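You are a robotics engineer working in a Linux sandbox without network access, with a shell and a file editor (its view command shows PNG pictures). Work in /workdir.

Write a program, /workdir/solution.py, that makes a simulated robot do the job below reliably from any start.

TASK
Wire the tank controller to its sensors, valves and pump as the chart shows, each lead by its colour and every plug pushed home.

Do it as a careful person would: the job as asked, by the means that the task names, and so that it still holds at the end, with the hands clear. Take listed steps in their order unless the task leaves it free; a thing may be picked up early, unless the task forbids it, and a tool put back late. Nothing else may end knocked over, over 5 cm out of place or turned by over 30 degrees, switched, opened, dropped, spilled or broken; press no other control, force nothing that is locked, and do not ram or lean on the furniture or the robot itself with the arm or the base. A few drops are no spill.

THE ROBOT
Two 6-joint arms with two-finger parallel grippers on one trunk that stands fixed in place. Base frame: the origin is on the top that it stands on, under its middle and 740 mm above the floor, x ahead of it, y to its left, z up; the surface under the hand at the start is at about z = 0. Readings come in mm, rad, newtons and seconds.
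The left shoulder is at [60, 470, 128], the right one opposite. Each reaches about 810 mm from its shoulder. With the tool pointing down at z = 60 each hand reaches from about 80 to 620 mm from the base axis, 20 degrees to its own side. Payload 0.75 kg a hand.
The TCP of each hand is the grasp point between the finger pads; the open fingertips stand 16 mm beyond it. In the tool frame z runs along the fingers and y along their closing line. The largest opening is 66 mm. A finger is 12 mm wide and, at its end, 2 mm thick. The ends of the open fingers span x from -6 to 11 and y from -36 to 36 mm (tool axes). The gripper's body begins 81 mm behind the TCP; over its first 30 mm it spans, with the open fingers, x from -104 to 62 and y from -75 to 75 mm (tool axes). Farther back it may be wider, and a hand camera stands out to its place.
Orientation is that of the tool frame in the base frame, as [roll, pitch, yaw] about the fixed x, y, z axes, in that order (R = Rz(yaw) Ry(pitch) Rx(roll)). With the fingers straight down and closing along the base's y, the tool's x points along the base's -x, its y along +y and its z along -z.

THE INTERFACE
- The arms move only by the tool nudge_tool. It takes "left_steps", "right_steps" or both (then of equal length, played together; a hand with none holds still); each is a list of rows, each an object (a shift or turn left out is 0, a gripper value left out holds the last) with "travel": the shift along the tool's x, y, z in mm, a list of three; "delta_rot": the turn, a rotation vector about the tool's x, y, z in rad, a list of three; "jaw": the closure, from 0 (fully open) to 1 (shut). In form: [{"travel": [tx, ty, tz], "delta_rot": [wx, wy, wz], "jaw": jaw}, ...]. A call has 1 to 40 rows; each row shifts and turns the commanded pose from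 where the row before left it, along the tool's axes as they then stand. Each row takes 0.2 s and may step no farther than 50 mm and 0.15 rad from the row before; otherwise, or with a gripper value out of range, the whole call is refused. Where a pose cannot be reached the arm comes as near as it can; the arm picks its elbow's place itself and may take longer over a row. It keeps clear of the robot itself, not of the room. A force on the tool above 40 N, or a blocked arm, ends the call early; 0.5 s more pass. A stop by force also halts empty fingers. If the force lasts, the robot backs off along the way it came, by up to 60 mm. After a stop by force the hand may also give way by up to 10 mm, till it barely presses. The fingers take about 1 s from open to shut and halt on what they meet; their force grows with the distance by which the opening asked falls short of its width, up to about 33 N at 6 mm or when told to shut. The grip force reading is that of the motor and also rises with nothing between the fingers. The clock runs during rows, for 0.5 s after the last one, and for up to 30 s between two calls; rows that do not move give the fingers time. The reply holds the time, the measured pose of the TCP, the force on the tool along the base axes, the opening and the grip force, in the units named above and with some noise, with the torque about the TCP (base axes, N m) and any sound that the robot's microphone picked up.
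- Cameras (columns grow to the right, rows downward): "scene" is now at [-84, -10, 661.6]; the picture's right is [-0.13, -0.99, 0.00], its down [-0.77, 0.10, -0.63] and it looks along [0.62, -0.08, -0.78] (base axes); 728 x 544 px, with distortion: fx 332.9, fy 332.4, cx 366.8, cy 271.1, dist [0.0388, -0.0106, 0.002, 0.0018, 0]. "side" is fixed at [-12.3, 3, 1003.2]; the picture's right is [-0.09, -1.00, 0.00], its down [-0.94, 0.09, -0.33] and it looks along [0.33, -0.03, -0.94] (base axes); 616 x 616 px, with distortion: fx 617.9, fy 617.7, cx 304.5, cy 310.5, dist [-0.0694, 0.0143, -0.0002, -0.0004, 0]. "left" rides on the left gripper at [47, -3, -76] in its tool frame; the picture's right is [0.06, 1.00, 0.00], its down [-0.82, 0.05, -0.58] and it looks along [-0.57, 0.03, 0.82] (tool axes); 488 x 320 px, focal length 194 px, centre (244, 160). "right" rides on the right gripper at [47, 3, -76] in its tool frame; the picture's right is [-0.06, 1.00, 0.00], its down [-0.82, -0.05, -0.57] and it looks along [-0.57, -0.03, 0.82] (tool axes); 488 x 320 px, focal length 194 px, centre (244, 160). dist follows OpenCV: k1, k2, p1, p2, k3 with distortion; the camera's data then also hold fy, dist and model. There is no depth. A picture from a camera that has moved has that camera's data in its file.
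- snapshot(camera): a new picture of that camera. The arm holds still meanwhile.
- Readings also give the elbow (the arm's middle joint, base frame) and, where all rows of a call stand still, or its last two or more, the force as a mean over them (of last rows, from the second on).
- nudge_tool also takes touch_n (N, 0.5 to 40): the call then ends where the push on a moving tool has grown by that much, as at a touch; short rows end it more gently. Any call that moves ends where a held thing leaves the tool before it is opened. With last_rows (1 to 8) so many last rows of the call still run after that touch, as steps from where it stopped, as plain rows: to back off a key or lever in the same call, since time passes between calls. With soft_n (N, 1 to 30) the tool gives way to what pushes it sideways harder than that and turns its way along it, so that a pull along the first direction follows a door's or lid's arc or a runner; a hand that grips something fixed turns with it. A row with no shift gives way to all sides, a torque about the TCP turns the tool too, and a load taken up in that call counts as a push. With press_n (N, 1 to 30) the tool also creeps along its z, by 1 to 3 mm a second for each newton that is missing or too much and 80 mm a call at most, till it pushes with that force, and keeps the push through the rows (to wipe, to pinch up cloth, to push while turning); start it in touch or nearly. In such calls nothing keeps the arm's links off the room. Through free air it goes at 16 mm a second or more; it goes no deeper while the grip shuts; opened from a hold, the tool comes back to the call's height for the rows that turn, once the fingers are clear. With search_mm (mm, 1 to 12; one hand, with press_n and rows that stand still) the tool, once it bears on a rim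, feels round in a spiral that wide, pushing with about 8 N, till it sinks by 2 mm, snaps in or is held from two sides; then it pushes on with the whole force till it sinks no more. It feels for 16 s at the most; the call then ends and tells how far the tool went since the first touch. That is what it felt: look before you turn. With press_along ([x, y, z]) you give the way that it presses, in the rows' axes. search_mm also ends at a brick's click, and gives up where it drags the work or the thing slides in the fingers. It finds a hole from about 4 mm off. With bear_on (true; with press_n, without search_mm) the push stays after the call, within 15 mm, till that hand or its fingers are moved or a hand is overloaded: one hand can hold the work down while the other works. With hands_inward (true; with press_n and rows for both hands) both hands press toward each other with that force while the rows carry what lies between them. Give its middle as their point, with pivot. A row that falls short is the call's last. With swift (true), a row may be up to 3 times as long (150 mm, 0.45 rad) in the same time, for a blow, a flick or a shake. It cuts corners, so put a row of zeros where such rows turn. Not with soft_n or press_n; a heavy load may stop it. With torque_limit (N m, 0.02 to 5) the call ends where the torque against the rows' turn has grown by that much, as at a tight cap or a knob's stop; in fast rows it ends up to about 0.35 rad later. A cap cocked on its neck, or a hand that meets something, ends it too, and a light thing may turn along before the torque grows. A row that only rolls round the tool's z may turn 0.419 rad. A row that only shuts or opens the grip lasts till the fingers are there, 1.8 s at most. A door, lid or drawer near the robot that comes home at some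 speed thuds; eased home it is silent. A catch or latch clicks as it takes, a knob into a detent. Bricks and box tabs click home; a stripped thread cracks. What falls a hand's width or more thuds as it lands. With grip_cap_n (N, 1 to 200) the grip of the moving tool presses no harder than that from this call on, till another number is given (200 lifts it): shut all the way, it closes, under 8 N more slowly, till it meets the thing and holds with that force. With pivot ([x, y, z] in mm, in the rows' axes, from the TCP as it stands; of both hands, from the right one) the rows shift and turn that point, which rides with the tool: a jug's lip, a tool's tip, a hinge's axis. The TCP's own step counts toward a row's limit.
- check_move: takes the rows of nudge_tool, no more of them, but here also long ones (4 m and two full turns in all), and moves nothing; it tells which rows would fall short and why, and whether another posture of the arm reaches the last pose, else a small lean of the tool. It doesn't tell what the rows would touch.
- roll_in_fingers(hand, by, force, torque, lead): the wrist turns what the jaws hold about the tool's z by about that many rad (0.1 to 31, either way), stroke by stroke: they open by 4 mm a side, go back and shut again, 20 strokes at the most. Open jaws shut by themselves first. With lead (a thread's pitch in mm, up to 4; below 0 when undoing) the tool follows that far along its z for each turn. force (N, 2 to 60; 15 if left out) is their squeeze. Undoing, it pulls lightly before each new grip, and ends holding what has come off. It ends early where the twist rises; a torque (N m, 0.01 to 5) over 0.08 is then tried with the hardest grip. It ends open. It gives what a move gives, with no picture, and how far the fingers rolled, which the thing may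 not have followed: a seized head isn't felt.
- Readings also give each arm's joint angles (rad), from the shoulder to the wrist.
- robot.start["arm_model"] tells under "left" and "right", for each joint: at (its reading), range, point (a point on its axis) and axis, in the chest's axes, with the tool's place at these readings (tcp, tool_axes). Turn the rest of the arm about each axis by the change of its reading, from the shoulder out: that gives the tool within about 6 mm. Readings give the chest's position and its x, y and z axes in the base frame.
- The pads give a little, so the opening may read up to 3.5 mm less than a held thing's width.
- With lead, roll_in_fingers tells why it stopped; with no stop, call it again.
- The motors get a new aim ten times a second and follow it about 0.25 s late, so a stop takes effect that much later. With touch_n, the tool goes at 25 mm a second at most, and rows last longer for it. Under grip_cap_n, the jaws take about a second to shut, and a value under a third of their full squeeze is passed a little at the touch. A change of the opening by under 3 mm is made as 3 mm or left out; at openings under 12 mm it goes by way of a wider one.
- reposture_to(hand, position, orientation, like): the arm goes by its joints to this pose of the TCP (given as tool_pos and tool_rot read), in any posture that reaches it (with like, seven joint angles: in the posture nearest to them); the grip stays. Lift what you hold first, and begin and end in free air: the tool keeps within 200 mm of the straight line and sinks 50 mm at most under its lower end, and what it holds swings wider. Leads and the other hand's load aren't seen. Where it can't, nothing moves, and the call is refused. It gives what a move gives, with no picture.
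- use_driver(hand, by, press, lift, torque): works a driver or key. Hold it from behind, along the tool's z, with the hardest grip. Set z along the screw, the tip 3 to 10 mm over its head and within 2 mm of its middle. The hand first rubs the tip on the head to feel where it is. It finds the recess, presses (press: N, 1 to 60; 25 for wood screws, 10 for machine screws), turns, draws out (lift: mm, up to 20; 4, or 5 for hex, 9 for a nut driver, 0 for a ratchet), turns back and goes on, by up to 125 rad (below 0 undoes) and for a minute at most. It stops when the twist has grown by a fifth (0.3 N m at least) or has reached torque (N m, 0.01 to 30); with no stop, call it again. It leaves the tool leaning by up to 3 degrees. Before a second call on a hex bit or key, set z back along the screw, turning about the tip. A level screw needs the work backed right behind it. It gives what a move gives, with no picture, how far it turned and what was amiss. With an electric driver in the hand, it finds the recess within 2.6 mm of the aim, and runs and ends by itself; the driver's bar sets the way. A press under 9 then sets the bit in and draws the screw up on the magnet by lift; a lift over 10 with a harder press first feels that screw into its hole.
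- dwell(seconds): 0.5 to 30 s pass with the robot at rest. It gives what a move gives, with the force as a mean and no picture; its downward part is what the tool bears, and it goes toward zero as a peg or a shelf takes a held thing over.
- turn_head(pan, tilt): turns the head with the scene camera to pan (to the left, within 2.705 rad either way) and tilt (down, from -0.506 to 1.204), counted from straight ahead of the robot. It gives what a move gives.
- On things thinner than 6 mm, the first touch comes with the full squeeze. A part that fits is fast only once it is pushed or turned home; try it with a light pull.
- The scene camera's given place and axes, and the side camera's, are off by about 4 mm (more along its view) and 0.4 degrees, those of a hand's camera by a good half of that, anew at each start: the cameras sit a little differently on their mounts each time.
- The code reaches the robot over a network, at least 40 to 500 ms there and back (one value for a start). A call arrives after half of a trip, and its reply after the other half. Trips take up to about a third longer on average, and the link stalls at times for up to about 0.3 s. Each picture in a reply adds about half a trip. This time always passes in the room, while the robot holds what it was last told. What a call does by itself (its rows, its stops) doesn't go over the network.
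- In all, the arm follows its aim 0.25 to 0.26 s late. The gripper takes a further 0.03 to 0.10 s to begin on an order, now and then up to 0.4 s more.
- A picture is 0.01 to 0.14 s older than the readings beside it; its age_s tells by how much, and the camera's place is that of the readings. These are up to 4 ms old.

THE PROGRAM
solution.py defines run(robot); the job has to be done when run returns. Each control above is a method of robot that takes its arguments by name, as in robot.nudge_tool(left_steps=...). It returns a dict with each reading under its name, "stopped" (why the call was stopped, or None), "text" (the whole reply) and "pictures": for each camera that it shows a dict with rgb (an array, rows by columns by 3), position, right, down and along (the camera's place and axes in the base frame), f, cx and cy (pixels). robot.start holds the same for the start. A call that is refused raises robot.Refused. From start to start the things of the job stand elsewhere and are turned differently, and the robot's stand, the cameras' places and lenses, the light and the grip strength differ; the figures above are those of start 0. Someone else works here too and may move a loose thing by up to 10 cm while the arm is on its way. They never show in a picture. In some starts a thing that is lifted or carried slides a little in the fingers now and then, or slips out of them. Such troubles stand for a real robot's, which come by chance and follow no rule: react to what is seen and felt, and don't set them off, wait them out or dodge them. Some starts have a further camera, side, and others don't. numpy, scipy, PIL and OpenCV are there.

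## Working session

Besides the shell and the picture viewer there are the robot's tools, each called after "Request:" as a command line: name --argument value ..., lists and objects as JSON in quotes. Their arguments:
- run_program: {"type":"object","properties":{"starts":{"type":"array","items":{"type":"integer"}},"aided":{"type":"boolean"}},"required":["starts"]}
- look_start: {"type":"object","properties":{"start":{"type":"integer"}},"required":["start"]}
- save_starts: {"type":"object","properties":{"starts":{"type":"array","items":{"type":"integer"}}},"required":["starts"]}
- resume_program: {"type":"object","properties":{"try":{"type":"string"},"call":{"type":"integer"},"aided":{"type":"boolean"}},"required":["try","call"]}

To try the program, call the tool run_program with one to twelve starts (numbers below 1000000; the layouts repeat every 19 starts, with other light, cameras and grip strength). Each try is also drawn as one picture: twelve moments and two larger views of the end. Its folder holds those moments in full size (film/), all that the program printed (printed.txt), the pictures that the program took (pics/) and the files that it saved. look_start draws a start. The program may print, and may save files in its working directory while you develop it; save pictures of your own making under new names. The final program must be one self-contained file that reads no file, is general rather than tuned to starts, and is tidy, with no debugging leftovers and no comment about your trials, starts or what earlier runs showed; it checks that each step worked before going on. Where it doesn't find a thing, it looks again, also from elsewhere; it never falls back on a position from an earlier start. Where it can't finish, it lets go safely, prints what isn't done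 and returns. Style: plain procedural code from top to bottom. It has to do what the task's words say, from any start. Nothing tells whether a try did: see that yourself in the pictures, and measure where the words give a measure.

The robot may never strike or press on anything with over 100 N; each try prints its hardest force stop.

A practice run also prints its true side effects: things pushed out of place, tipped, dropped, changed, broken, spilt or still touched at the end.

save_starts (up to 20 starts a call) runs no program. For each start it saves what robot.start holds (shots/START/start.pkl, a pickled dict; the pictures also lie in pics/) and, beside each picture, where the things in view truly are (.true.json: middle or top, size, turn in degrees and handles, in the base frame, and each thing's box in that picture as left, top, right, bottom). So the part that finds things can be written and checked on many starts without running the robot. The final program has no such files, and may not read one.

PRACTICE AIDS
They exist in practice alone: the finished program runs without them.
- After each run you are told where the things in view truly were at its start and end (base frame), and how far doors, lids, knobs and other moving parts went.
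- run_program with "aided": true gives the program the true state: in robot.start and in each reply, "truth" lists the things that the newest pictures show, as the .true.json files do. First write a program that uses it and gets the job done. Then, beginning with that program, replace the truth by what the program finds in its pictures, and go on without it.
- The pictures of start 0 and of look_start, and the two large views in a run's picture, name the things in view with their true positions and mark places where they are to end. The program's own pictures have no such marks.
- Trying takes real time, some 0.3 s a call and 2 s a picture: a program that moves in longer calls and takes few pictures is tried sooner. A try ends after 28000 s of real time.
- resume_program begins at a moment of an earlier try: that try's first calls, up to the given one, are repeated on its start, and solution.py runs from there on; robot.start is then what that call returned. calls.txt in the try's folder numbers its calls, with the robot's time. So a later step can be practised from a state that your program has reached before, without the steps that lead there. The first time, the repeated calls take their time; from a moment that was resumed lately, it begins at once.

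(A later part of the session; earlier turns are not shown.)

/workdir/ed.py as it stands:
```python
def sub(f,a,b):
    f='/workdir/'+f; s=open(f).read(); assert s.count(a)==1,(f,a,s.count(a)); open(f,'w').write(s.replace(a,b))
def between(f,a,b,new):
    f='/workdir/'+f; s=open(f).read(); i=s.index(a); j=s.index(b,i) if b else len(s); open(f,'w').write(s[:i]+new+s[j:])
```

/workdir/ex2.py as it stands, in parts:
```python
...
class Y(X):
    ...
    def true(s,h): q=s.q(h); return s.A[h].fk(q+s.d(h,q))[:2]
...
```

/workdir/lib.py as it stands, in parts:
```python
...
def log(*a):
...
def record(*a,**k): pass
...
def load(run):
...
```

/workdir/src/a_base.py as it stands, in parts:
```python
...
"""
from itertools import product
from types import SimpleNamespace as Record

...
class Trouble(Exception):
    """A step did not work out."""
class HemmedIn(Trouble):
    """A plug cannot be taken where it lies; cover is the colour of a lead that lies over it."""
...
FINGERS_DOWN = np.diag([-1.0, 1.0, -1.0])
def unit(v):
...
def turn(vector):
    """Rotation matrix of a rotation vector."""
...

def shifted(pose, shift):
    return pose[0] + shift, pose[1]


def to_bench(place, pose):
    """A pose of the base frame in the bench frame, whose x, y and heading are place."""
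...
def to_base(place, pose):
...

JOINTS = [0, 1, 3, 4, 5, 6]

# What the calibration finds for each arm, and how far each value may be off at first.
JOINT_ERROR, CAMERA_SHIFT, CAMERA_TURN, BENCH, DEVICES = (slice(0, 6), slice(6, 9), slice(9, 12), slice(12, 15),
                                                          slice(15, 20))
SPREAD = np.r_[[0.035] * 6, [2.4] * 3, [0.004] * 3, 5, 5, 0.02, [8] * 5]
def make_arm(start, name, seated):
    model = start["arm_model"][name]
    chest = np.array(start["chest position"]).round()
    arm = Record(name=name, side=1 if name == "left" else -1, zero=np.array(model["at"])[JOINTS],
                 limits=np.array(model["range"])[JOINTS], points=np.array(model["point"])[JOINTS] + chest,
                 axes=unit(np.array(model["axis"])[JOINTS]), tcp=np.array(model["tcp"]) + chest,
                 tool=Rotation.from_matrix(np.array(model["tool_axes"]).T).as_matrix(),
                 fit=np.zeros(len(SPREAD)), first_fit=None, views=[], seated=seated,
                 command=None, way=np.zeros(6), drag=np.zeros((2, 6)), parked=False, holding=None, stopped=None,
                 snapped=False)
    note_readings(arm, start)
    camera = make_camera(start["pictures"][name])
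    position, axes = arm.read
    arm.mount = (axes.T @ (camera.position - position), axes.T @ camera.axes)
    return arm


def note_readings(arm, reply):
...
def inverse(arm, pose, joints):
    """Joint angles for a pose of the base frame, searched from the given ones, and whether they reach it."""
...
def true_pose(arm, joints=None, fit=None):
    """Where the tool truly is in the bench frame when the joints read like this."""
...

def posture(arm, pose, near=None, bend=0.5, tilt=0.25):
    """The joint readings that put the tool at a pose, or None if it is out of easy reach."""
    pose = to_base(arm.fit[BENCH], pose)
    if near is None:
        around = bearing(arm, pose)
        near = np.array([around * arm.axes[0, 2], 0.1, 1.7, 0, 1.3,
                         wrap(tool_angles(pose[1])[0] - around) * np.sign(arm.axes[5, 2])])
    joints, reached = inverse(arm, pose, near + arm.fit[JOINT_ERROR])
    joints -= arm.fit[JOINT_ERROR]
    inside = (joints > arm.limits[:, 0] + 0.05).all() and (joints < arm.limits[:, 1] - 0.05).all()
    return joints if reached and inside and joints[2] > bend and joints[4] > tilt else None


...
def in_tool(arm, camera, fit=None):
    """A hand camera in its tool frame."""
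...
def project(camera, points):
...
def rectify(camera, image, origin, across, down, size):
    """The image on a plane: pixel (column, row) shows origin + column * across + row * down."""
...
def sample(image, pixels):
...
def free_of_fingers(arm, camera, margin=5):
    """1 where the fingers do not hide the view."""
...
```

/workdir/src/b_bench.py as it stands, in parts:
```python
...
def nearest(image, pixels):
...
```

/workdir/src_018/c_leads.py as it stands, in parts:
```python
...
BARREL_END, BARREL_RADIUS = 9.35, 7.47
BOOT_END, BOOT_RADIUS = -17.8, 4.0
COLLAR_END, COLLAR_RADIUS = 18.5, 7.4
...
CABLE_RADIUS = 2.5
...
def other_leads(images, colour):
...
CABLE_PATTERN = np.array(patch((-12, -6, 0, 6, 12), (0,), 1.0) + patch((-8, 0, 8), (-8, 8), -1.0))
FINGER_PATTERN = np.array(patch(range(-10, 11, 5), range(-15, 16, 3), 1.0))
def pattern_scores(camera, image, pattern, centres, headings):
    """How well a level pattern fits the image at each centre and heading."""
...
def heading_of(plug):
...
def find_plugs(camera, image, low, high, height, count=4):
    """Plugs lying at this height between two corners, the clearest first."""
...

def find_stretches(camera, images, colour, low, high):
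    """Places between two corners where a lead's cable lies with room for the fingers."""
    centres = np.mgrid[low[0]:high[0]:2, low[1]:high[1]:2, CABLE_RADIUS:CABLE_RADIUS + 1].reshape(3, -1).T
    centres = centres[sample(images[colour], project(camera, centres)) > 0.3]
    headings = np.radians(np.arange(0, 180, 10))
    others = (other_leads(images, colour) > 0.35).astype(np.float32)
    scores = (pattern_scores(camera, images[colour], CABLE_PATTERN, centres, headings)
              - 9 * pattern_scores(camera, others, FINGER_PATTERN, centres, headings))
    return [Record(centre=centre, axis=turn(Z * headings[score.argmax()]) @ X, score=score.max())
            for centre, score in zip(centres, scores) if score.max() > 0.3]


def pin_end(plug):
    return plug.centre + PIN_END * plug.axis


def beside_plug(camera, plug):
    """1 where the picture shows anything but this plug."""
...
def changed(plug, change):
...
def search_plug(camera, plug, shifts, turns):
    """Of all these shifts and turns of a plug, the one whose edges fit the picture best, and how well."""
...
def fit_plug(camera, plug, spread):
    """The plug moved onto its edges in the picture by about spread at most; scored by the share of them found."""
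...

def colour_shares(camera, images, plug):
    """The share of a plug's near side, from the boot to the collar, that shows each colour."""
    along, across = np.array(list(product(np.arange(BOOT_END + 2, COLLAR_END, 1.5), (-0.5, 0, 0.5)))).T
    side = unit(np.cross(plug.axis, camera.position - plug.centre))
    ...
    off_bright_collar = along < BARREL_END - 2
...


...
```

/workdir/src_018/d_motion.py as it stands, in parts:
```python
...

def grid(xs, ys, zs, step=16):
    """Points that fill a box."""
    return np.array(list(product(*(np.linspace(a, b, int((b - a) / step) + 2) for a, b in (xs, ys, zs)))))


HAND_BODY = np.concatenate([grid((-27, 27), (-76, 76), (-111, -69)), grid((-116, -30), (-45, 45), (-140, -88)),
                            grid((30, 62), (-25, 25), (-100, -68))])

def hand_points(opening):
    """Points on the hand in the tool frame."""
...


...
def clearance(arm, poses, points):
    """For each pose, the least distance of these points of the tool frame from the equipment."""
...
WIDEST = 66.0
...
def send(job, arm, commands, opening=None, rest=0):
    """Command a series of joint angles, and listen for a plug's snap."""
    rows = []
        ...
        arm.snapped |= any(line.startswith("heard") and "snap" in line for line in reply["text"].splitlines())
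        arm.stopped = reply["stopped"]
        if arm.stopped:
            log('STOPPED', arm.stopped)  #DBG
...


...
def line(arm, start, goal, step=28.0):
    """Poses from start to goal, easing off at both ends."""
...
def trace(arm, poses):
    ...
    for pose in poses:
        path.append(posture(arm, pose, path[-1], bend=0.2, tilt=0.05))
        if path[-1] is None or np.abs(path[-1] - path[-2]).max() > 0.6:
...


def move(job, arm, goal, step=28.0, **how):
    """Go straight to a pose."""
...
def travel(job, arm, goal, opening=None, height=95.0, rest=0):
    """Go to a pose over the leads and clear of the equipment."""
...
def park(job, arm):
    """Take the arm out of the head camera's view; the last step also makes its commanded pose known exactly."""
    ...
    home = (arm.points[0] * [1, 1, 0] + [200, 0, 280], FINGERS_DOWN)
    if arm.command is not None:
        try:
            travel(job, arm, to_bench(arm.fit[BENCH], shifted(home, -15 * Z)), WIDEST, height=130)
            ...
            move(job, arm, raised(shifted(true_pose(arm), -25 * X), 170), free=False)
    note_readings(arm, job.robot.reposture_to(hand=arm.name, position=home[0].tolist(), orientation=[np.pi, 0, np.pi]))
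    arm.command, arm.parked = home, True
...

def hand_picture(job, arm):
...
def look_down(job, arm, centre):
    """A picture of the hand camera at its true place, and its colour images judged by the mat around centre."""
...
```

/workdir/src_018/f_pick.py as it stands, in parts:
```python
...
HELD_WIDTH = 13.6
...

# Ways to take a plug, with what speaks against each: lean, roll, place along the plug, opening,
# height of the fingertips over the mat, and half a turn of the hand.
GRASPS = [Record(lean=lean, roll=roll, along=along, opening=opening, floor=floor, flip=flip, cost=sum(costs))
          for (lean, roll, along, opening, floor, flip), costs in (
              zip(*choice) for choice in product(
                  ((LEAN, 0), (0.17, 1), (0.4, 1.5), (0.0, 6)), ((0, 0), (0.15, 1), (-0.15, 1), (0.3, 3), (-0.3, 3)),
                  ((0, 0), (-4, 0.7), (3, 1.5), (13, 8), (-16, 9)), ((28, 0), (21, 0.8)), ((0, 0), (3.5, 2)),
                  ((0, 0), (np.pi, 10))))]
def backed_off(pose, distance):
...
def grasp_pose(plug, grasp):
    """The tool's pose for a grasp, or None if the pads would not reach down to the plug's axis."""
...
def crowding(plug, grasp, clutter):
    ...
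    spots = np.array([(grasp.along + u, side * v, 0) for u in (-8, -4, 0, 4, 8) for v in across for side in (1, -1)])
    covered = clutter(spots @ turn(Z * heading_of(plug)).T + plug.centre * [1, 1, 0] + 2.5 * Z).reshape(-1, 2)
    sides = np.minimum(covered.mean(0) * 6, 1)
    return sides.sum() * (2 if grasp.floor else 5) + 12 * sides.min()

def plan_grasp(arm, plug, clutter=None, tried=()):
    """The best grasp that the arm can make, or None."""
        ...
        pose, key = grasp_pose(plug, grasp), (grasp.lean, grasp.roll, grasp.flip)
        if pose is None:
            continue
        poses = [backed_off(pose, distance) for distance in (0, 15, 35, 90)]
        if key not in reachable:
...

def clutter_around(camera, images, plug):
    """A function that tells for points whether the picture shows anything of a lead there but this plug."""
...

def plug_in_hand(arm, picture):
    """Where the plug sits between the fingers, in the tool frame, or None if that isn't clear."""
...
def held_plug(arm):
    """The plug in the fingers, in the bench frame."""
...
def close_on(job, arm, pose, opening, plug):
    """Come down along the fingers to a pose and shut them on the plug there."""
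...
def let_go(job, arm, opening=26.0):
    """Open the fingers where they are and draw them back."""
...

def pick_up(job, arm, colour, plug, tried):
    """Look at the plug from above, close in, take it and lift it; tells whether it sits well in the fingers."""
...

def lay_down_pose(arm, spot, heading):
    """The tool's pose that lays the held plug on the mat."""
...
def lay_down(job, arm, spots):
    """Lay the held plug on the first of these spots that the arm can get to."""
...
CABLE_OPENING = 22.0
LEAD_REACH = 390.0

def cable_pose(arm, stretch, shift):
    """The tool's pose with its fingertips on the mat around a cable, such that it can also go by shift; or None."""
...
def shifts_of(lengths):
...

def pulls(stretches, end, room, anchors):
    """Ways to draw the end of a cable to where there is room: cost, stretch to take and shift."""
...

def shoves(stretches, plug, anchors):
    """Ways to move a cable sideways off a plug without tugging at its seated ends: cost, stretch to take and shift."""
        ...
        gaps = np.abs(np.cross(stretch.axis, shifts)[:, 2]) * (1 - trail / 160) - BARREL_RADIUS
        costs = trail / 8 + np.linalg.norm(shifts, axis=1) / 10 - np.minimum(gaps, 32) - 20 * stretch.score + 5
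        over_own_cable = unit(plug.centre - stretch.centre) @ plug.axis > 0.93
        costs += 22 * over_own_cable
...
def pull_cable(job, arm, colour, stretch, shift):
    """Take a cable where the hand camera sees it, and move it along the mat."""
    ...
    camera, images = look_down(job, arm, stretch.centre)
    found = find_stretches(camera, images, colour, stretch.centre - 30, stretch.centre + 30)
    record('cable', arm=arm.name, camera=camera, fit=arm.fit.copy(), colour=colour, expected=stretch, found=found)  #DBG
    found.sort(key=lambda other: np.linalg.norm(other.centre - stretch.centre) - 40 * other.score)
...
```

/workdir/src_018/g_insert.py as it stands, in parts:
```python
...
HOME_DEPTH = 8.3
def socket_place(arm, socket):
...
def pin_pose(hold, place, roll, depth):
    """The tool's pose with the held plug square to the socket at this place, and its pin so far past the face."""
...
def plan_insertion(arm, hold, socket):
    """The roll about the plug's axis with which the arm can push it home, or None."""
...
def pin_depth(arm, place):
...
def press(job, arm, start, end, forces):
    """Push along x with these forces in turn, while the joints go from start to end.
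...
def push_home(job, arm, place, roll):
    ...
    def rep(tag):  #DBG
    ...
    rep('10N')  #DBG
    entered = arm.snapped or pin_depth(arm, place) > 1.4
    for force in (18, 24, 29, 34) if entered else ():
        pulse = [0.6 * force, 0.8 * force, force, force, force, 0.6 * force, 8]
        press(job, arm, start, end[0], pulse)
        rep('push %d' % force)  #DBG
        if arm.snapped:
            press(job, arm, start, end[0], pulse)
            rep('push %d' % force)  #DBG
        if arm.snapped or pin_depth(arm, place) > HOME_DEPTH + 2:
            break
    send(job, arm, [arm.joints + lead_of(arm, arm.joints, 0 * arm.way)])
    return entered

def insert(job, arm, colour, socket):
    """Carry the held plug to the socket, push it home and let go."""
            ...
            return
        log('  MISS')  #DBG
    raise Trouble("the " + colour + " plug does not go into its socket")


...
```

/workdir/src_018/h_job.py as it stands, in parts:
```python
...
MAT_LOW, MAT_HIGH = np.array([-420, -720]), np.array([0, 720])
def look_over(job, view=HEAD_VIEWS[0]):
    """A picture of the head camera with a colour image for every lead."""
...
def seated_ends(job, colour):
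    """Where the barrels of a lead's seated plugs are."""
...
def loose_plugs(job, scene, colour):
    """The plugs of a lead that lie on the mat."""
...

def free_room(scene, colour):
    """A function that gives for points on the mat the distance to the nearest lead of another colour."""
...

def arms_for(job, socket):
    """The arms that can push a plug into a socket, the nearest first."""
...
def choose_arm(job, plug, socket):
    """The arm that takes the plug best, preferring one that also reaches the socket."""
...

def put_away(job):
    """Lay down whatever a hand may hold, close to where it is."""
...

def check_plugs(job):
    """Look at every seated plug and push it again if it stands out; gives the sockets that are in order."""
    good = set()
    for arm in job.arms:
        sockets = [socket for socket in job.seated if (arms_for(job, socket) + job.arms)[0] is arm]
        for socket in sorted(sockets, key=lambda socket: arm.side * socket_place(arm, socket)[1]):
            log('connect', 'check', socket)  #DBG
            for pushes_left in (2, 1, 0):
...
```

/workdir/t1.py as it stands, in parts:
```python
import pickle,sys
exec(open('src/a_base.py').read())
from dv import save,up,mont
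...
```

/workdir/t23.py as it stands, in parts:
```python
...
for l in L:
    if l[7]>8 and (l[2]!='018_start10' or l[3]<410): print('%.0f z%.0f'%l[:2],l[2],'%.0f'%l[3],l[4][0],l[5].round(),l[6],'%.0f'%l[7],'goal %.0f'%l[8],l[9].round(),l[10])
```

Request:
run_program --starts '[10]' --aided true

```text
start 10: the program ran to its end; ended at 110 s after 402 calls; force stops 0; side effects: none; picture: runs/019_start10/film.png
truly, at the start (base frame, mm): blue lead middle [246.0, 302.0, 3.0]; blue plug middle [215.0, 547.0, 7.0], turned 179.0 degrees; blue plug middle [249.0, 56.0, 7.0], turned 162.0 degrees; yellow lead middle [151.0, 39.0, 3.0]; yellow plug middle [168.0, 285.0, 7.0], turned 170.0 degrees; yellow plug middle [134.0, -208.0, 7.0], turned 170.0 degrees; green lead middle [293.0, 216.0, 3.0]; green plug middle [295.0, 462.0, 7.0], turned 172.0 degrees; green plug middle [290.0, -31.0, 7.0], turned 169.0 degrees; red lead middle [224.0, 70.0, 3.0]; red plug middle [221.0, 317.0, 7.0], turned 166.0 degrees; red plug middle [227.0, -176.0, 7.0], turned 175.0 degrees; white lead middle [272.0, 86.0, 3.0]; white plug middle [261.0, 333.0, 7.0], turned 178.0 degrees; white plug middle [283.0, -160.0, 7.0], turned 173.0 degrees; rail stops carton middle [490.0, -536.0, 23.0], turned -87.0 degrees
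truly, at the end (base frame, mm): blue lead middle [246.0, 302.0, 3.0]; blue plug middle [215.0, 547.0, 7.0], turned 179.0 degrees; blue plug middle [249.0, 56.0, 7.0], turned 162.0 degrees; yellow lead middle [151.0, 39.0, 3.0]; yellow plug middle [168.0, 285.0, 7.0], turned 170.0 degrees; yellow plug middle [134.0, -208.0, 7.0], turned 170.0 degrees; green lead middle [293.0, 216.0, 3.0]; green plug middle [295.0, 462.0, 7.0], turned 172.0 degrees; green plug middle [290.0, -31.0, 7.0], turned 169.0 degrees; red lead middle [224.0, 70.0, 3.0]; red plug middle [221.0, 317.0, 7.0], turned 166.0 degrees; red plug middle [227.0, -176.0, 7.0], turned 175.0 degrees; white lead middle [272.0, 86.0, 3.0]; white plug middle [261.0, 333.0, 7.0], turned 178.0 degrees; white plug middle [283.0, -160.0, 7.0], turned 173.0 degrees; rail stops carton middle [490.0, -536.0, 23.0], turned -87.0 degrees
every row is in reach
every row is in reach
every row is in reach
left hand would fall short: row 7, 8, 9, 10, 11, 12, 13, 14, 15, 16, 17 (row 7: the arm would meet the robot's body; short by 3.0 mm and 0.0 rad; no clear posture reaches the last pose from here; it does with the tool turned by [-0.524, -0.035, -0.07] rad about the base axes)
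```

```bash
cd /workdir; cat > t26.py <<'EOF'
exec(open('lib.py').read())
import re,collections
O=pickle.load(open('runs/019_start10/cm.pkl','rb')); A,_=load('018_start10'); a=A['left']
print(collections.Counter(re.sub(r'[-\d.]+','',t.split('(')[1].split(';')[0]) if '(' in t else t for p,t in O))
rows=[]
for k,(poses,t) in enumerate(O):
    m=re.search(r'\(row (\d+): ([^;]*)',t); first=int(m[1])-1 if m else 99; why=m[2] if m else ''
    if first<2: continue
    for i in range(2,min(first+1,17)):
        j=posture(a,poses[i],bend=0,tilt=-2)
        if j is None: continue
        P=poses[i][0]+HAND_BODY@poses[i][1].T
        bad=i==first
        if bad and 'body' not in why: continue
        rows.append((k>=320,bad,np.linalg.norm(P-a.points[0],axis=1).min(),np.linalg.norm(P[:,:2]-a.points[0,:2],axis=1).min(),j[2],P[:,0].min(),*poses[i][0][:2]))
R=np.array(rows)
for far in(0,1):
  S=R[R[:,0]==far]
  for name,c in(('sphere',2),('cyl',3),('elbow',4),('minx',5)):
    print(far,name,'bad',np.percentile(S[S[:,1]==1,c],[0,10,50,90,97,100]) if S[:,1].any() else None,'good',np.percentile(S[S[:,1]==0,c],[0,1,5,50,95,99,100]))
S=R[(R[:,0]==0)&(R[:,1]==1)]; print(S[np.argsort(-S[:,2])][:12,2:].round(2))
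EOF
python3 t26.py
```

```text
Counter({"row : the arm would meet the robot's body": 210, 'every row is in reach': 178, 'row : joint  at its end ': 10, 'row : the arm is stretched': 2})
0 sphere bad [ 41.28  84.94  96.59 106.71 109.5  111.93] good [ 45.25  76.45  96.2  133.24 184.12 201.45 222.75]
0 cyl bad [ 30.6   76.5   94.09 103.44 106.99 109.13] good [ 35.56  62.89  86.54 128.84 180.87 198.9  221.42]
0 elbow bad [2.54 2.6  2.7  2.82 2.85 2.91] good [2.06 2.2  2.29 2.54 2.76 2.81 2.88]
0 minx bad [-40.33  21.68 116.43 151.57 154.66 160.73] good [-54.2  -36.76  -8.41 143.77 216.21 239.41 262.93]
1 sphere bad [291.18 335.22 374.98 435.73 466.14 526.96] good [194.68 212.2  223.23 348.57 484.59 507.74 525.45]
1 cyl bad [286.36 333.62 373.96 433.56 464.9  525.87] good [194.54 201.96 220.86 347.73 483.63 502.74 521.92]
1 elbow bad [0.56 1.14 1.59 1.85 1.94 2.08] good [0.6  0.71 0.88 1.71 2.32 2.38 2.52]
1 minx bad [-26.65 -22.05  -0.65  20.19  23.51  28.36] good [-79.73 -52.54  -8.91  78.38 192.02 234.1  286.16]
[[111.93  91.15   2.54  95.45 182.66 387.69]
 [111.58 107.34   2.71 136.92 242.57 380.28]
 [111.13 107.66   2.66 136.71 236.84 393.87]
 [110.49 107.83   2.69 153.62 233.75 375.98]
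 [110.05 106.56   2.66 135.02 230.73 561.37]
 [109.57 104.9    2.7  154.68 251.98 517.41]
 [109.41 109.13   2.62 -40.33  57.72 287.87]
 [108.94 108.75   2.83 132.33 220.15 597.18]
 [108.63  90.57   2.57  90.6  184.1  375.48]
 [108.43 106.05   2.68 126.44 217.36 587.63]
 [107.96 104.23   2.68 151.42 239.1  542.95]
 [107.83  97.69   2.58  34.68 135.08 328.19]]
```

```bash
cd /workdir; cat >> t26.py <<'EOF'
print('trunk')
rows=[]
for k,(poses,t) in enumerate(O):
    m=re.search(r'\(row (\d+): ([^;]*)',t); first=int(m[1])-1 if m else 99; why=m[2] if m else ''
    if first<2 or k<320: continue
    for i in range(2,min(first+1,17)):
        P=poses[i][0]+HAND_BODY@poses[i][1].T; bad=i==first
        if bad and 'body' not in why: continue
        n=np.linalg.norm(P[:,:2],axis=1).argmin()
        rows.append((bad,np.linalg.norm(P[n,:2]),*P[n],*P[P[:,0].argmin()]))
R=np.array(rows); print(R[R[:,0]==1][:,1:].round()); print(np.sort(R[R[:,0]==0][:,1])[:20].round())
EOF
python3 t26.py | sed -n '/trunk/,$p'
```

```text
trunk
[[  24.   24.   -5.  106.   22.  -17.  105.]
 [  24.   22.   10.   94.   19.   22.   92.]
 [   3.   -0.   -3.  180.  -16.   52.  141.]
 [  23.   22.   -9.  122.   22.   -9.  122.]
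 [  24.   16.   18.  100.   -4.   84.  107.]
 [   3.   -1.    2.  143.  -22.   60.  131.]
 [  21.   20.    5.  137.   16.   18.   97.]
 [  19.   18.    7.   91.   -3.   97.  117.]
 [  23.    9.  -21.  106.    9.  -21.  106.]
 [  86.   44.  -74.  120.    4. -137.   94.]
 [  21.   18.   11.   99.    7.   34.   97.]
 [  19.   10.   16.  167.  -27.   36.  125.]
 [   5.    5.    1.  113.  -12.  -12.  113.]
 [   6.   -0.   -6.  173.  -16.   21.  122.]
 [  40.   31.  -26.  108.   16.  -48.  108.]
 [   3.   -3.    1.  150.   -6.   52.  100.]
 [  23.    9.  -21.  119.    9.  -21.  119.]
 [   4.    3.   -3.  126.  -15.   33.   94.]
 [  28.   17.   23.  101.  -18.  100.  100.]
 [   4.   -2.    3.  111.  -24.   43.  111.]
 [   8.    8.    4.  165.  -22.   41.  117.]
 [  10.    8.   -6.   94.   -3.   48.  109.]
 [  28.   17.  -22.   90.   14.  -29.  131.]
 [  20.   19.    3.  122.   13.   15.  120.]
 [  14.    9.   10.   67.    1.   22.   95.]
 [  32.   28.  -15.  104.   28.  -15.  104.]]
[ 1.  1.  3.  4.  5.  6.  7.  8.  8.  8.  8.  8.  8.  9. 12. 13. 14. 14. 14. 14.]
```

```bash
cd /workdir; python3 - <<'EOF'
from ed import *
# ---- a_base: keep-out of the robot's own body
between('src/d_motion.py','def grid(','def hand_points','')
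sub('src/a_base.py','''def shifted(pose, shift):''','''def grid(xs, ys, zs, step=16):
    """Points that fill a box."""
    return np.array(list(product(*(np.linspace(a, b, int((b - a) / step) + 2) for a, b in (xs, ys, zs)))))


def shifted(pose, shift):''')
sub('src/a_base.py','''JOINTS = [0, 1, 3, 4, 5, 6]
''','''JOINTS = [0, 1, 3, 4, 5, 6]
HAND_BODY = np.concatenate([grid((-27, 27), (-76, 76), (-111, -69)), grid((-116, -30), (-45, 45), (-140, -88)),
                            grid((30, 62), (-25, 25), (-100, -68))])
SHOULDER_RADIUS, TRUNK_RADIUS = 106.0, 35.0
''')
between('src/a_base.py','def posture(','    if near is None','''def body_gap(arm, pose):
    """How far the hand is from the arm's shoulder and the trunk, at this pose of the base frame."""
    points = pose[0] + HAND_BODY @ pose[1].T
    return min(np.linalg.norm(points - arm.points[0], axis=1).min() - SHOULDER_RADIUS,
               np.linalg.norm(points[:, :2], axis=1).min() - TRUNK_RADIUS)


def posture(arm, pose, near=None, bend=0.5, tilt=0.25, gap=8.0):
    """The joint readings that put the tool at a pose, or None if it is out of easy reach."""
    pose = to_base(arm.fit[BENCH], pose)
    if body_gap(arm, pose) < gap:
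        return None
''')
sub('src/d_motion.py','bend=0.2, tilt=0.05))','bend=0.2, tilt=0.05, gap=-4))')
sub('src/d_motion.py','''        arm.stopped = reply["stopped"]
''','''        arm.stopped = reply["stopped"] or "out of reach" in reply["text"]
''')
between('src/d_motion.py','''    if arm.command is not None:
        try:''','''    note_readings(arm, job.robot.reposture_to''','''    for _ in range(0 if arm.command is None else 3):
        try:
            travel(job, arm, to_bench(arm.fit[BENCH], shifted(home, -15 * Z)), WIDEST, height=130)
            break
        except Trouble:
            log('PARK TROUBLE')  #DBG
            outward = X * np.clip(-110 - true_pose(arm)[0][0], -20, 20)
            send(job, arm, [inverse(arm, shifted(arm.read, outward + 40 * Z), arm.joints)[0]])
''')
EOF
python3 - <<'EOF'
import os; os.chdir('/workdir')
exec(open('lib.py').read())
A,R=load('018_start10'); a=A['left']; a.fit=[r for r in R if r['kind']=='fit'][0]['fit']
for xy in((215,547),(210,500),(200,470),(190,520),(170,400)):
  for hd in(179,-1):
    p=to_bench(a.fit[BENCH],(np.array([*xy,7.5]),turn(Z*np.radians(hd)))); t=time.time()
    g=plan_grasp(a,Record(centre=p[0],axis=p[1][:,0])); print(xy,hd,g and {k:round(float(v),2) for k,v in vars(g).items() if k!='pose'},'%.1f'%(time.time()-t))
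EOF
grep -n "grasp\|seen" runs/018_start10/log.txt | sed -n '28,33p' | cut -c1-160
python3 - <<'EOF'
import json,glob,numpy as np
for s in range(19):
    try: T=json.load(open(glob.glob(f'/workdir/shots/{s}/pics/*scene.true.json')[0]))
    except Exception as e: print(s,e); continue
    T=T if isinstance(T,list) else T.get('things',T)
    P=np.array([t['middle'] for t in T if 'plug' in t['name']])
    print(s,len(P),'min shoulder dist %.0f'%min(np.hypot(P[:,0]-60,np.abs(P[:,1])-470)),'min trunk %.0f'%np.hypot(P[:,0],P[:,1]).min(),end=' | ')
EOF
```

```text
(215, 547) 179 {'lean': 0.4, 'roll': 0.15, 'along': 0.0, 'opening': 28.0, 'floor': 0.0, 'flip': 0.0, 'cost': 2.5} 0.0
(215, 547) -1 {'lean': 0.0, 'roll': -0.15, 'along': 0.0, 'opening': 28.0, 'floor': 0.0, 'flip': 0.0, 'cost': 7.0} 0.0
(210, 500) 179 {'lean': 0.4, 'roll': 0.3, 'along': 0.0, 'opening': 21.0, 'floor': 0.0, 'flip': 0.0, 'cost': 5.3} 0.0
(210, 500) -1 {'lean': 0.4, 'roll': 0.3, 'along': 0.0, 'opening': 21.0, 'floor': 0.0, 'flip': 3.14, 'cost': 15.3} 0.0
(200, 470) 179 None 0.0
(200, 470) -1 None 0.0
(190, 520) 179 None 0.0
(190, 520) -1 None 0.0
(170, 400) 179 None 0.0
(170, 400) -1 None 0.0
119: 263.1   grasp {'lean': 0.26, 'roll': 0.0, 'along': -4.0, 'opening': 28.0, 'floor': 0.0, 'flip': 0.0, 'cost': 0.7}
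121: 264.9   seen blue [-105.1  412.4    7.5] 97.4 rough 0.99 fit 0.82 tilt 0.8 [ 1.1 -1.2  0. ]
122: 264.9   grasp {'lean': 0.26, 'roll': 0.0, 'along': -4.0, 'opening': 28.0, 'floor': 0.0, 'flip': 0.0, 'cost': 0.7}
128: 276.5   grasp {'lean': 0.26, 'roll': 0.0, 'along': 0.0, 'opening': 21.0, 'floor': 0.0, 'flip': 0.0, 'cost': 0.8}
129: 282.1   seen blue [-105.3  412.3    7.5] 98.0 rough 0.98 fit 0.75 tilt 2.5 [-0.3  0.8  0. ]
130: 282.1   grasp {'lean': 0.26, 'roll': 0.0, 'along': 0.0, 'opening': 21.0, 'floor': 0.0, 'flip': 0.0, 'cost': 0.8}Traceback (most recent call last):
  File "<stdin>", line 6, in <module>
KeyError: 'middle'
```

```bash
cd /workdir; python3 - <<'EOF'
import os; os.chdir('/workdir')
exec(open('lib.py').read())
A,R=load('018_start10')
for r in R:
    if r['kind']=='fit': A[r['arm']].fit=r['fit']
T=json.load(open(glob.glob('/workdir/shots/10/pics/*scene.true.json')[0])); print(str(T)[:500])
a=A['left']
for xy in((215,547),(210,500),(200,470),(190,520),(170,400),(170,550)):
  for hd in(97,-83):
    p=to_bench(a.fit[BENCH],(np.array([*xy,7.5]),turn(Z*np.radians(hd)))); t=time.time()
    g=plan_grasp(a,Record(centre=p[0],axis=p[1][:,0])); print(xy,hd,g and {k:round(float(v),2) for k,v in vars(g).items() if k!='pose'},'%.1f'%(time.time()-t))
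EOF
```

```text
{'time_s': 0.0, 'things': [{'name': 'blue lead', 'centre': [246.0, 302.0, 3.0], 'corners': [[252.0, 78.0, 7.0], [218.0, 525.0, 7.0], [218.0, 525.0, 7.0], [252.0, 78.0, 7.0]], 'top_z': 7.0, 'box': [211, 198, 406, 253]}, {'name': 'blue plug', 'centre': [215.0, 547.0, 7.0], 'size': [15.0, 15.0, 48.0], 'yaw': 179.0, 'tilt': 90, 'foot_top_z': [0.0, 15.0], 'box': [191, 192, 212, 201]}, {'name': 'blue plug', 'centre': [249.0, 56.0, 7.0], 'size': [15.0, 15.0, 48.0], 'yaw': 162.0, 'tilt': 90, 'foot_top_z
(215, 547) 97 {'lean': 0.26, 'roll': 0.3, 'along': 0.0, 'opening': 21.0, 'floor': 0.0, 'flip': 0.0, 'cost': 3.8} 0.0
(215, 547) -83 {'lean': 0.26, 'roll': -0.15, 'along': 0.0, 'opening': 28.0, 'floor': 0.0, 'flip': 0.0, 'cost': 1.0} 0.0
(210, 500) 97 None 0.1
(210, 500) -83 None 0.1
(200, 470) 97 None 0.1
(200, 470) -83 None 0.1
(190, 520) 97 None 0.1
(190, 520) -83 None 0.1
(170, 400) 97 None 0.1
(170, 400) -83 None 0.0
(170, 550) 97 None 0.0
(170, 550) -83 None 0.1
```

```bash
cd /workdir; python3 - <<'EOF'
import json,glob,numpy as np
for s in range(19):
    P=set()
    for f in glob.glob(f'/workdir/shots/{s}/pics/*.true.json'):
        P|={tuple(t['centre'][:2]) for t in json.load(open(f))['things'] if 'plug' in t['name']}
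    P=np.array(list(P))
    d=np.hypot(P[:,0]-60,np.abs(P[:,1])-470)
    print(s,len(P),'sh %.0f'%d.min(),P[d.argmin()],'tr %.0f'%np.hypot(P[:,0],P[:,1]).min(),'ymax %.0f'%np.abs(P[:,1]).max())
EOF
```

```text
0 10 sh 238 [ 226. -299.] tr 240 ymax 349
1 10 sh 197 [ 227. -366.] tr 232 ymax 478
2 10 sh 176 [ 159. -325.] tr 209 ymax 325
3 10 sh 246 [ 290. -382.] tr 271 ymax 450
4 10 sh 213 [ 185. -297.] tr 292 ymax 381
5 10 sh 248 [154. 240.] tr 285 ymax 404
6 10 sh 189 [246. 434.] tr 292 ymax 434
7 10 sh 189 [ 161. -310.] tr 291 ymax 458
8 10 sh 197 [ 104. -278.] tr 197 ymax 482
9 10 sh 181 [238. 437.] tr 226 ymax 437
10 10 sh 173 [215. 547.] tr 247 ymax 547
11 10 sh 169 [ 212. -395.] tr 233 ymax 395
12 10 sh 241 [197. 272.] tr 283 ymax 364
13 10 sh 187 [227. 385.] tr 244 ymax 385
14 10 sh 219 [262. 386.] tr 238 ymax 386
15 10 sh 201 [172. 303.] tr 291 ymax 422
16 10 sh 216 [153. 275.] tr 243 ymax 346
17 10 sh 200 [211. 339.] tr 248 ymax 364
18 10 sh 225 [259. 366.] tr 262 ymax 367
```

```bash
cd /workdir; python3 - <<'EOF'
from ed import *
# ---- seeing
between('src/c_leads.py','def find_stretches','def pin_end','''def find_stretches(camera, images, colour, low, high):
    """Places between two corners where a lead's cable lies; one that scores over 0.3 has room for the fingers."""
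    centres = np.mgrid[low[0]:high[0]:2, low[1]:high[1]:2, CABLE_RADIUS:CABLE_RADIUS + 1].reshape(3, -1).T
    centres = centres[sample(images[colour], project(camera, centres)) > 0.3]
    headings = np.radians(np.arange(0, 180, 10))
    others = (other_leads(images, colour) > 0.35).astype(np.float32)
    cable = pattern_scores(camera, images[colour], CABLE_PATTERN, centres, headings)
    scores = cable - 9 * pattern_scores(camera, others, FINGER_PATTERN, centres, headings)
    return [Record(centre=centre, axis=turn(Z * headings[score.argmax()]) @ X, score=score.max())
            for centre, score, clear in zip(centres, scores, cable) if clear.max() > 0.3]


''')
between('src/c_leads.py','def colour_shares',None,'''def colour_shares(camera, images, plug, start=BOOT_END + 2, end=COLLAR_END):
    """The share of a plug's near side, between two places along it, that shows each colour."""
    along, across = np.array(list(product(np.arange(max(start, BOOT_END), min(end, COLLAR_END), 1.0), (-0.5, 0, 0.5)))).T
    side = unit(np.cross(plug.axis, camera.position - plug.centre))
    outward = across[:, None] * side + 0.85 * np.cross(side, plug.axis)
    radius = np.where(along < -BARREL_END, BOOT_RADIUS, BARREL_RADIUS)
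    pixels = project(camera, plug.centre + along[:, None] * plug.axis + radius[:, None] * outward)
    off_bright_collar = along < BARREL_END - 2
    return {colour: np.mean((nearest(image, pixels) > 0.5) & (off_bright_collar | (colour != "white")))
            for colour, image in images.items()}


def cover_of(camera, images, plug, colour, along):
    """The colour of another lead that lies across a plug where the fingers take it, or None."""
    shares = {**colour_shares(camera, images, plug, along - 9, along + 9), colour: 0}
    return max(shares, key=shares.get) if max(shares.values()) > 0.09 else None


def cables_beside(arm, picture):
    """For each side of the held plug, whether the picture shows a cable right behind the fingertips."""
    camera, hold = in_tool(arm, picture), arm.holding
    free = cv2.erode(free_of_fingers(arm, picture, 1) * beside_plug(camera, hold), np.ones((5, 5)))
    cv2.line(free, *(project(camera, hold.centre - back * hold.axis).astype(int).tolist() for back in (10, 45)), 0, 22)
    image = cv2.GaussianBlur(np.log(picture.rgb + np.float32(8)), (0, 0), 1.4)
    steepness = (np.dstack([cv2.Sobel(image, -1, 1, 0), cv2.Sobel(image, -1, 0, 1)]) ** 2).sum(2)
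    edges = free * steepness / (steepness + 0.25)
    zones = [cv2.convexHull(project(camera, grid((4, 28), side, (12, 20))).astype(np.int32)) for side in ((-12, 0), (0, 12))]
    return np.array([(cv2.fillConvexPoly(np.zeros_like(edges), zone, 1) * edges).sum() > 125 for zone in zones])
''')

# ---- picking
sub('src/f_pick.py','''# Ways to take a plug, with''','''PLACES_ALONG = {0: 0, -4: 0.7, 3: 1.5, 13: 8, -16: 9}

# Ways to take a plug, with''')
sub('src/f_pick.py','''((0, 0), (-4, 0.7), (3, 1.5), (13, 8), (-16, 9)), ((28''','''PLACES_ALONG.items(), ((28''')
sub('src/f_pick.py','''    covered = clutter(spots @''','''    covered = clutter.shows(spots @''')
sub('src/f_pick.py','''    return sides.sum() * (2 if grasp.floor else 5) + 12 * sides.min()''','''    return np.inf if clutter.covers[grasp.along] else sides.sum() * (2 if grasp.floor else 5) + 12 * sides.min()''')
sub('src/f_pick.py','''        if pose is None:
            continue
        poses = [backed_off(pose, distance) for distance in (0, 15, 35, 90)]''','''        if pose is None or cost == np.inf:
            continue
        poses = [backed_off(pose, distance) for distance in (0, 15, 35, 90)]''')
between('src/f_pick.py','def clutter_around','def plug_in_hand','''def clutter_around(camera, images, plug, colour):
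    """Which points show anything of a lead but this plug, and which leads cover the places to take it."""
    leads = np.max(list(images.values()), 0) * beside_plug(camera, plug)
    return Record(shows=lambda points: (sample(leads, project(camera, points)) > 0.45) * (points[:, 0] < -2),
                  covers={along: cover_of(camera, images, plug, colour, along) for along in PLACES_ALONG})


def look_at_plug(job, arm, colour, plug, reach):
    """The plug near its expected place as the hand camera sees it, and the clutter around it.

    It is found by its colour and placed by its edges; in the hand's shadow the edges alone have to do.
    """
    camera, images = look_down(job, arm, plug.centre)
    found = find_plugs(camera, images[colour], plug.centre[:2] - reach, plug.centre[:2] + reach, plug.centre[2])
    found = [other for other in found if other.score > 0.45]
    record('plug', arm=arm.name, camera=camera, fit=arm.fit.copy(), colour=colour, expected=plug, found=found)  #DBG
    guesses = [plug, min(found, key=lambda other: np.linalg.norm(other.centre - plug.centre) - 100 * other.score, default=plug)]
    shifts, turns = np.mgrid[-6:6.1:0.5, -6:6.1:0.5, 0:1].reshape(3, -1).T, np.radians(np.arange(-12, 13, 2))[:, None] * Z
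    plug = guesses[1]
    rough = plug  #DBG
    sharp = max((search_plug(camera, guess, shifts, turns) for guess in guesses
                 if np.linalg.norm(guess.centre - plug.centre) < 16), key=lambda other: other.score)
    sharp = fit_plug(camera, sharp, np.array([3, 3, 0.7, 0.02, 0.02, 0.2]))
    if sharp.score > 0.6:
        sight = camera.position - sharp.centre
        plug = changed(sharp, np.r_[sight / sight[2] * max(BARREL_RADIUS - sharp.centre[2], 0), 0, 0, 0])
    elif not found:
        raise Trouble("the " + colour + " plug is not where it was")
    log('  seen', colour, plug.centre, round(np.degrees(heading_of(plug)), 1), 'rough %.2f fit %.2f' % (rough.score if found else 0, sharp.score), 'tilt %.1f' % np.degrees(plug.axis[2]), plug.centre - rough.centre)  #DBG
    return plug, clutter_around(camera, images, plug, colour)


''')
between('src/f_pick.py','def pick_up','def lay_down_pose','''def drags_cable(job, arm, picture):
    """Whether a cable is pinched with the held plug: unlike one on the mat, it stays in view when the hand moves."""
    start, sides = true_pose(arm), cables_beside(arm, picture)
    inward = 1 if start[0][0] < -110 else -0.7
    for shift in ((14 * inward, 22, 5), (30 * inward, -16, 10), (0, -26, 5)):
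        pose = shifted(start, shift)
        if sides.any() and posture(arm, pose) is not None and clearance(arm, [pose], hand_points(HELD_WIDTH))[0] > 10:
            move(job, arm, pose)
            sides &= cables_beside(arm, hand_picture(job, arm))
            record('beside', arm=arm.name, camera=hand_picture(job, arm), sides=sides.copy()); log('  beside', sides)  #DBG
    return sides.any()


def pick_up(job, arm, colour, plug, tried):
    """Look at the plug from above, close in, take it and lift it.

    Tells whether it sits in the fingers as it should; a plug that comes up tangled is a trouble.
    """
    clutter = None
    for distance, reach in ((90, 110), (35, 25), (0, 0)):
        grasp = plan_grasp(arm, plug, clutter, tried)
        if grasp is None:
            raise HemmedIn("the fingers cannot get at the " + colour + " plug", clutter and clutter.covers[0])
        log('  grasp', {k: round(float(v), 2) for k, v in vars(grasp).items() if k != 'pose'}, clutter and clutter.covers[0])  #DBG
        if distance:
            travel(job, arm, backed_off(grasp.pose, distance), WIDEST if distance > 50 else grasp.opening,
                   0 if clutter else 95)
            plug, clutter = look_at_plug(job, arm, colour, plug, reach)
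    tried.append((grasp.along, grasp.opening, grasp.floor))
    arm.picked_at = plug
    close_on(job, arm, backed_off(grasp.pose, 0 if grasp.floor else -1), grasp.opening, plug)
    if arm.opening > 4:
        move(job, arm, backed_off(grasp.pose, 40))
    log('  holding', arm.opening, arm.holding.centre, round(np.degrees(np.arcsin(arm.holding.axis[2])), 1))  #DBG
    if arm.opening < 4:
        raise Trouble("the " + colour + " plug was missed")
    if abs(grasp.along) > 6 or abs(arm.opening - HELD_WIDTH) > 1.2:
        raise Trouble("the " + colour + " plug was not taken by its barrel alone")
    if grasp.flip:
        return False
    camera, images = look_down(job, arm, plug.centre)
    record('lifted', arm=arm.name, camera=camera, fit=arm.fit.copy(), colour=colour, holding=arm.holding)  #DBG
    arm.holding = plug_in_hand(arm, camera) or arm.holding
    if cover_of(camera, images, held_plug(arm), colour, grasp.along) or drags_cable(job, arm, camera):
        raise Trouble("a cable came up with the " + colour + " plug")
    return -0.05 < arm.holding.axis[2] < 0.43


''')
sub('src/a_base.py','''holding=None, stopped=None,
                 snapped=False)''','''holding=None, picked_at=None,
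                 stopped=None, snapped=False)''')
sub('src/f_pick.py','''LEAD_REACH = 390.0''','''LEAD_REACH = 400.0''')
between('src/f_pick.py','def pulls(','def shoves','''def pulls(stretches, end, room, anchors, reach):
    """Ways to draw a cable's end to where there is room, within reach of its seated end: cost, stretch and shift."""
    shifts = shifts_of((60, 90, 130, 180))
    for stretch in stretches:
        trail = np.linalg.norm((stretch.centre - end)[:2])
        targets = stretch.centre + shifts
        ways = unit((targets - end) * [1, 1, 0])
        ends = targets - trail * ways
        gaps = np.min([room(ends + along * ways) for along in (-25, 0, 20)], 0)
        costs = trail / 20 + np.linalg.norm(shifts, axis=1) / 10 - np.minimum(gaps, 32) - 20 * stretch.score
        good = (((ends - end) * ways).sum(1) > 45) & (ends[:, 0] < -55) & (np.abs(targets[:, 0] + 175) < 115)
        for anchor in anchors:
            slack = max(reach - 1.4 * trail, np.linalg.norm(stretch.centre - anchor))
            good &= np.linalg.norm(targets - anchor, axis=1) < slack
        yield from ((cost, stretch, shift) for cost, shift in zip(costs[good], shifts[good]) if trail > 35)


''')
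sub('src/f_pick.py','- 20 * stretch.score + 5\n','- 20 * stretch.score + 15\n')
sub('src/f_pick.py','''    found = find_stretches(camera, images, colour, stretch.centre - 30, stretch.centre + 30)
''','''    found = [other for other in find_stretches(camera, images, colour, stretch.centre - 30, stretch.centre + 30)
             if other.score > 0.3]
''')

# ---- pushing
between('src/g_insert.py','''    entered = arm.snapped or''','''    send(job, arm, [arm.joints + lead''','''    entered = arm.snapped or pin_depth(arm, place) > 1.4
    for force, depth in ((18, 0.2), (24, 1.4), (29, 2.4), (34, 2.4)):
        if not arm.snapped and not depth < pin_depth(arm, place) < HOME_DEPTH + 2:
            break
        pulse = [0.6 * force, 0.8 * force, force, force, force, 0.6 * force, 8]
        press(job, arm, start, end[0], pulse)
        rep('push %d' % force)  #DBG
        if arm.snapped:
            press(job, arm, start, end[0], pulse)
            rep('push %d' % force)  #DBG
            break
''')
sub('src/g_insert.py','''        log('  MISS')  #DBG
''','''        log('  MISS')  #DBG
    move(job, arm, pin_pose(arm.holding, place, roll, -24), step=10)
''')

# ---- the job
between('src/h_job.py','def free_room','def arms_for','''def free_room(job, scene, colour):
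    """A function that gives for points on the mat the distance to the nearest lead of another colour.

    The mat close to the shoulders, where the hands work badly, counts as taken.
    """
    others = rectify(scene, other_leads(scene.images, colour), np.r_[MAT_LOW, CABLE_RADIUS], 2 * X, 2 * Y,
                     (MAT_HIGH - MAT_LOW) // 2)
    for arm in job.arms:
        shoulder = to_bench(job.bench, (arm.points[0], FINGERS_DOWN))[0]
        cv2.circle(others, ((shoulder[:2] - MAT_LOW) / 2).astype(int).tolist(), 85, 1, -1)
    room = 2 * distance_transform_edt(others < 0.35)
    return lambda points: nearest(room, (points[..., :2] - MAT_LOW) / 2)


def free_spots(job, scene, colour, plug, takers, limit=np.inf):
    """Places and headings at most limit from a plug to lay it down where one of these arms can take it, the best first."""
    room, anchors = free_room(job, scene, colour), seated_ends(job, colour)
    spots = np.mgrid[-280:-69:10, -600:601:10].reshape(2, -1).T
    spots = spots[np.linalg.norm(spots - plug.centre[:2] - [min(limit / 3, 25), 0], axis=1) < limit]
    for anchor in anchors:
        spots = spots[np.linalg.norm(spots - anchor[:2], axis=1) < LEAD_REACH]
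    gaps = np.min([room(spots + along * plug.axis[:2]) for along in (-18, 0, 18)], 0)
    spots = spots[np.argsort(np.linalg.norm(spots - plug.centre[:2], axis=1) / 8 - np.minimum(gaps, 35))]
    for spot, heading in product(spots, heading_of(plug) + np.array([0, 0.6, -0.6, 1.2, -1.2])):
        pose = grasp_pose(Record(centre=np.r_[spot, BARREL_RADIUS], axis=turn(Z * heading) @ X), GRASPS[0])
        if any(posture(arm, backed_off(pose, distance), bend=0.9) is not None for arm in takers for distance in (90,)):
            yield spot, heading


''')
sub('src/h_job.py','''        if any(posture(arm, backed_off(pose, distance), bend=0.9) is not None for arm in takers for distance in (90,)):''',
'''        if any(all(posture(arm, backed_off(pose, distance), bend=0.9) is not None for distance in (0, 90)) for arm in takers):''')
between('src/h_job.py','def put_away','def check_plugs','''def put_away(job, spots_for=lambda arm: ()):
    """Lay down whatever a hand holds: on one of these spots, or else close to where it is."""
    for arm in job.arms:
        if arm.holding and arm.opening > 4:
            plug = held_plug(arm)
            nearby = [(np.array([min(plug.centre[0], -80) - back, plug.centre[1] + arm.side * aside]), heading_of(plug))
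                      for aside in (0, 50, -50, 100) for back in (0, 40, 80)]
            for spots in (spots_for(arm), nearby):
                with suppress(Trouble):
                    if arm.holding:
                        lay_down(job, arm, spots)
        if arm.holding:
            log('  DROP', arm.opening)  #DBG
            with suppress(Trouble):
                let_go(job, arm)


def free_plug(job, scene, colour, plug, cover, taken):
    """Bring this plug, or else the lead's end that is out of sight, into the open.

    Either its own cable is pulled or the one that covers it, and not again at a place already taken.
    """
    def stretches_of(name, least=0.3):
        return [stretch for stretch in find_stretches(scene, scene.images, name, MAT_LOW, MAT_HIGH - [40, 0])[::3]
                if stretch.score > least]

    anchors, cable = seated_ends(job, colour), stretches_of(colour, -np.inf)
    if plug is None and not cable:
        raise Trouble("the " + colour + " lead is not to be seen")
    end = plug or max(cable, key=lambda stretch: np.linalg.norm(stretch.centre - (anchors + [cable[0].centre])[0]))
    options = [(colour, *option) for option in pulls(stretches_of(colour), end.centre, free_room(job, scene, colour),
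                                                     anchors, LEAD_REACH + 20 if plug else 0)]
    if cover:
        options += [(cover, *option) for option in shoves(stretches_of(cover), end, seated_ends(job, cover))]
    options.sort(key=lambda option: option[1] + 25 * sum(np.linalg.norm(option[2].centre - place) < 35 for place in taken))
    for name, _, stretch, shift in options[:1500:3]:
        for arm in sorted(job.arms, key=lambda arm: -arm.side * (stretch.centre[1] + job.bench[1])):
            if cable_pose(arm, stretch, shift) is not None:
                log('  FREE', name, arm.name, stretch.centre, shift, round(_, 1))  #DBG
                taken.append(stretch.centre)
                pull_cable(job, arm, name, stretch, shift)
                return
    raise Trouble("the " + colour + " plug cannot be freed")


def find_loose_plug(job, colour, socket, failures):
    """A picture of the bench and a loose plug of this colour or None: the one toward the socket, unless it keeps failing."""
    for view in HEAD_VIEWS:
        scene = look_over(job, view)
        plugs = loose_plugs(job, scene, colour)
        log('connect', colour, socket, [(plug.centre.round(), round(np.degrees(heading_of(plug))), round(plug.score, 2)) for plug in plugs])  #DBG
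        if plugs:
            break
    side = np.sign(socket_place(job.arms[0], socket)[1]) * (-1) ** (failures // 4)
    return scene, max(plugs, key=lambda plug: side * plug.centre[1], default=None)


def connect(job, colour, socket):
    """Put a loose plug of this colour into the socket."""
    tried, taken, hindrance, failures = [], [], None, 0
    for _ in range(12):
        scene, plug = find_loose_plug(job, colour, socket, failures)
        try:
            if plug is None or hindrance:
                cover, hindrance = getattr(hindrance, "cover", None), None
                free_plug(job, scene, colour, plug, cover, taken)
                continue
            arm = choose_arm(job, plug, socket)
            if pick_up(job, arm, colour, plug, tried) and plan_insertion(arm, arm.holding, socket) is not None:
                insert(job, arm, colour, socket)
            else:
                lay_down(job, arm, free_spots(job, scene, colour, plug, arms_for(job, socket)))
        except Trouble as trouble:
            log('TROUBLE', trouble)  #DBG
            failures += 1
            hindrance = trouble if failures % 4 and (isinstance(trouble, HemmedIn) or failures % 4 == 3) else None
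            # Close to where the plug was taken, so that nothing that came along with it is tugged at.
            put_away(job, lambda arm: free_spots(job, scene, colour, arm.picked_at, [arm], 70))
        if socket in job.seated:
            return


''')
sub('src/h_job.py','''    good = set()
    for arm in job.arms:
''','''    good = set()
    for arm in job.arms:
        park(job, arm)
    for arm in job.arms:
''')
sub('src/a_base.py','from itertools import product\n','from contextlib import suppress\nfrom itertools import product\n')
EOF
sed -n '/^def lay_down(/,/^# ----/p' src/f_pick.py
```

```text
def lay_down(job, arm, spots):
    """Lay the held plug on the first of these spots that the arm can get to."""
    for spot, heading in spots:
        pose = lay_down_pose(arm, spot, heading)
        poses = [pose, backed_off(pose, 45)]
        if all(posture(arm, each) is not None for each in poses) and clearance(arm, poses, hand_points(26)).min() > 6:
            log('  lay down', spot, heading)  #DBG
            travel(job, arm, poses[1], height=70)
            move(job, arm, pose, step=12, free=False)
            let_go(job, arm)
            return
    raise Trouble("there is no room to lay the plug down")


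# ---------------------------------------------------------------- freeing a plug that is hemmed in
```

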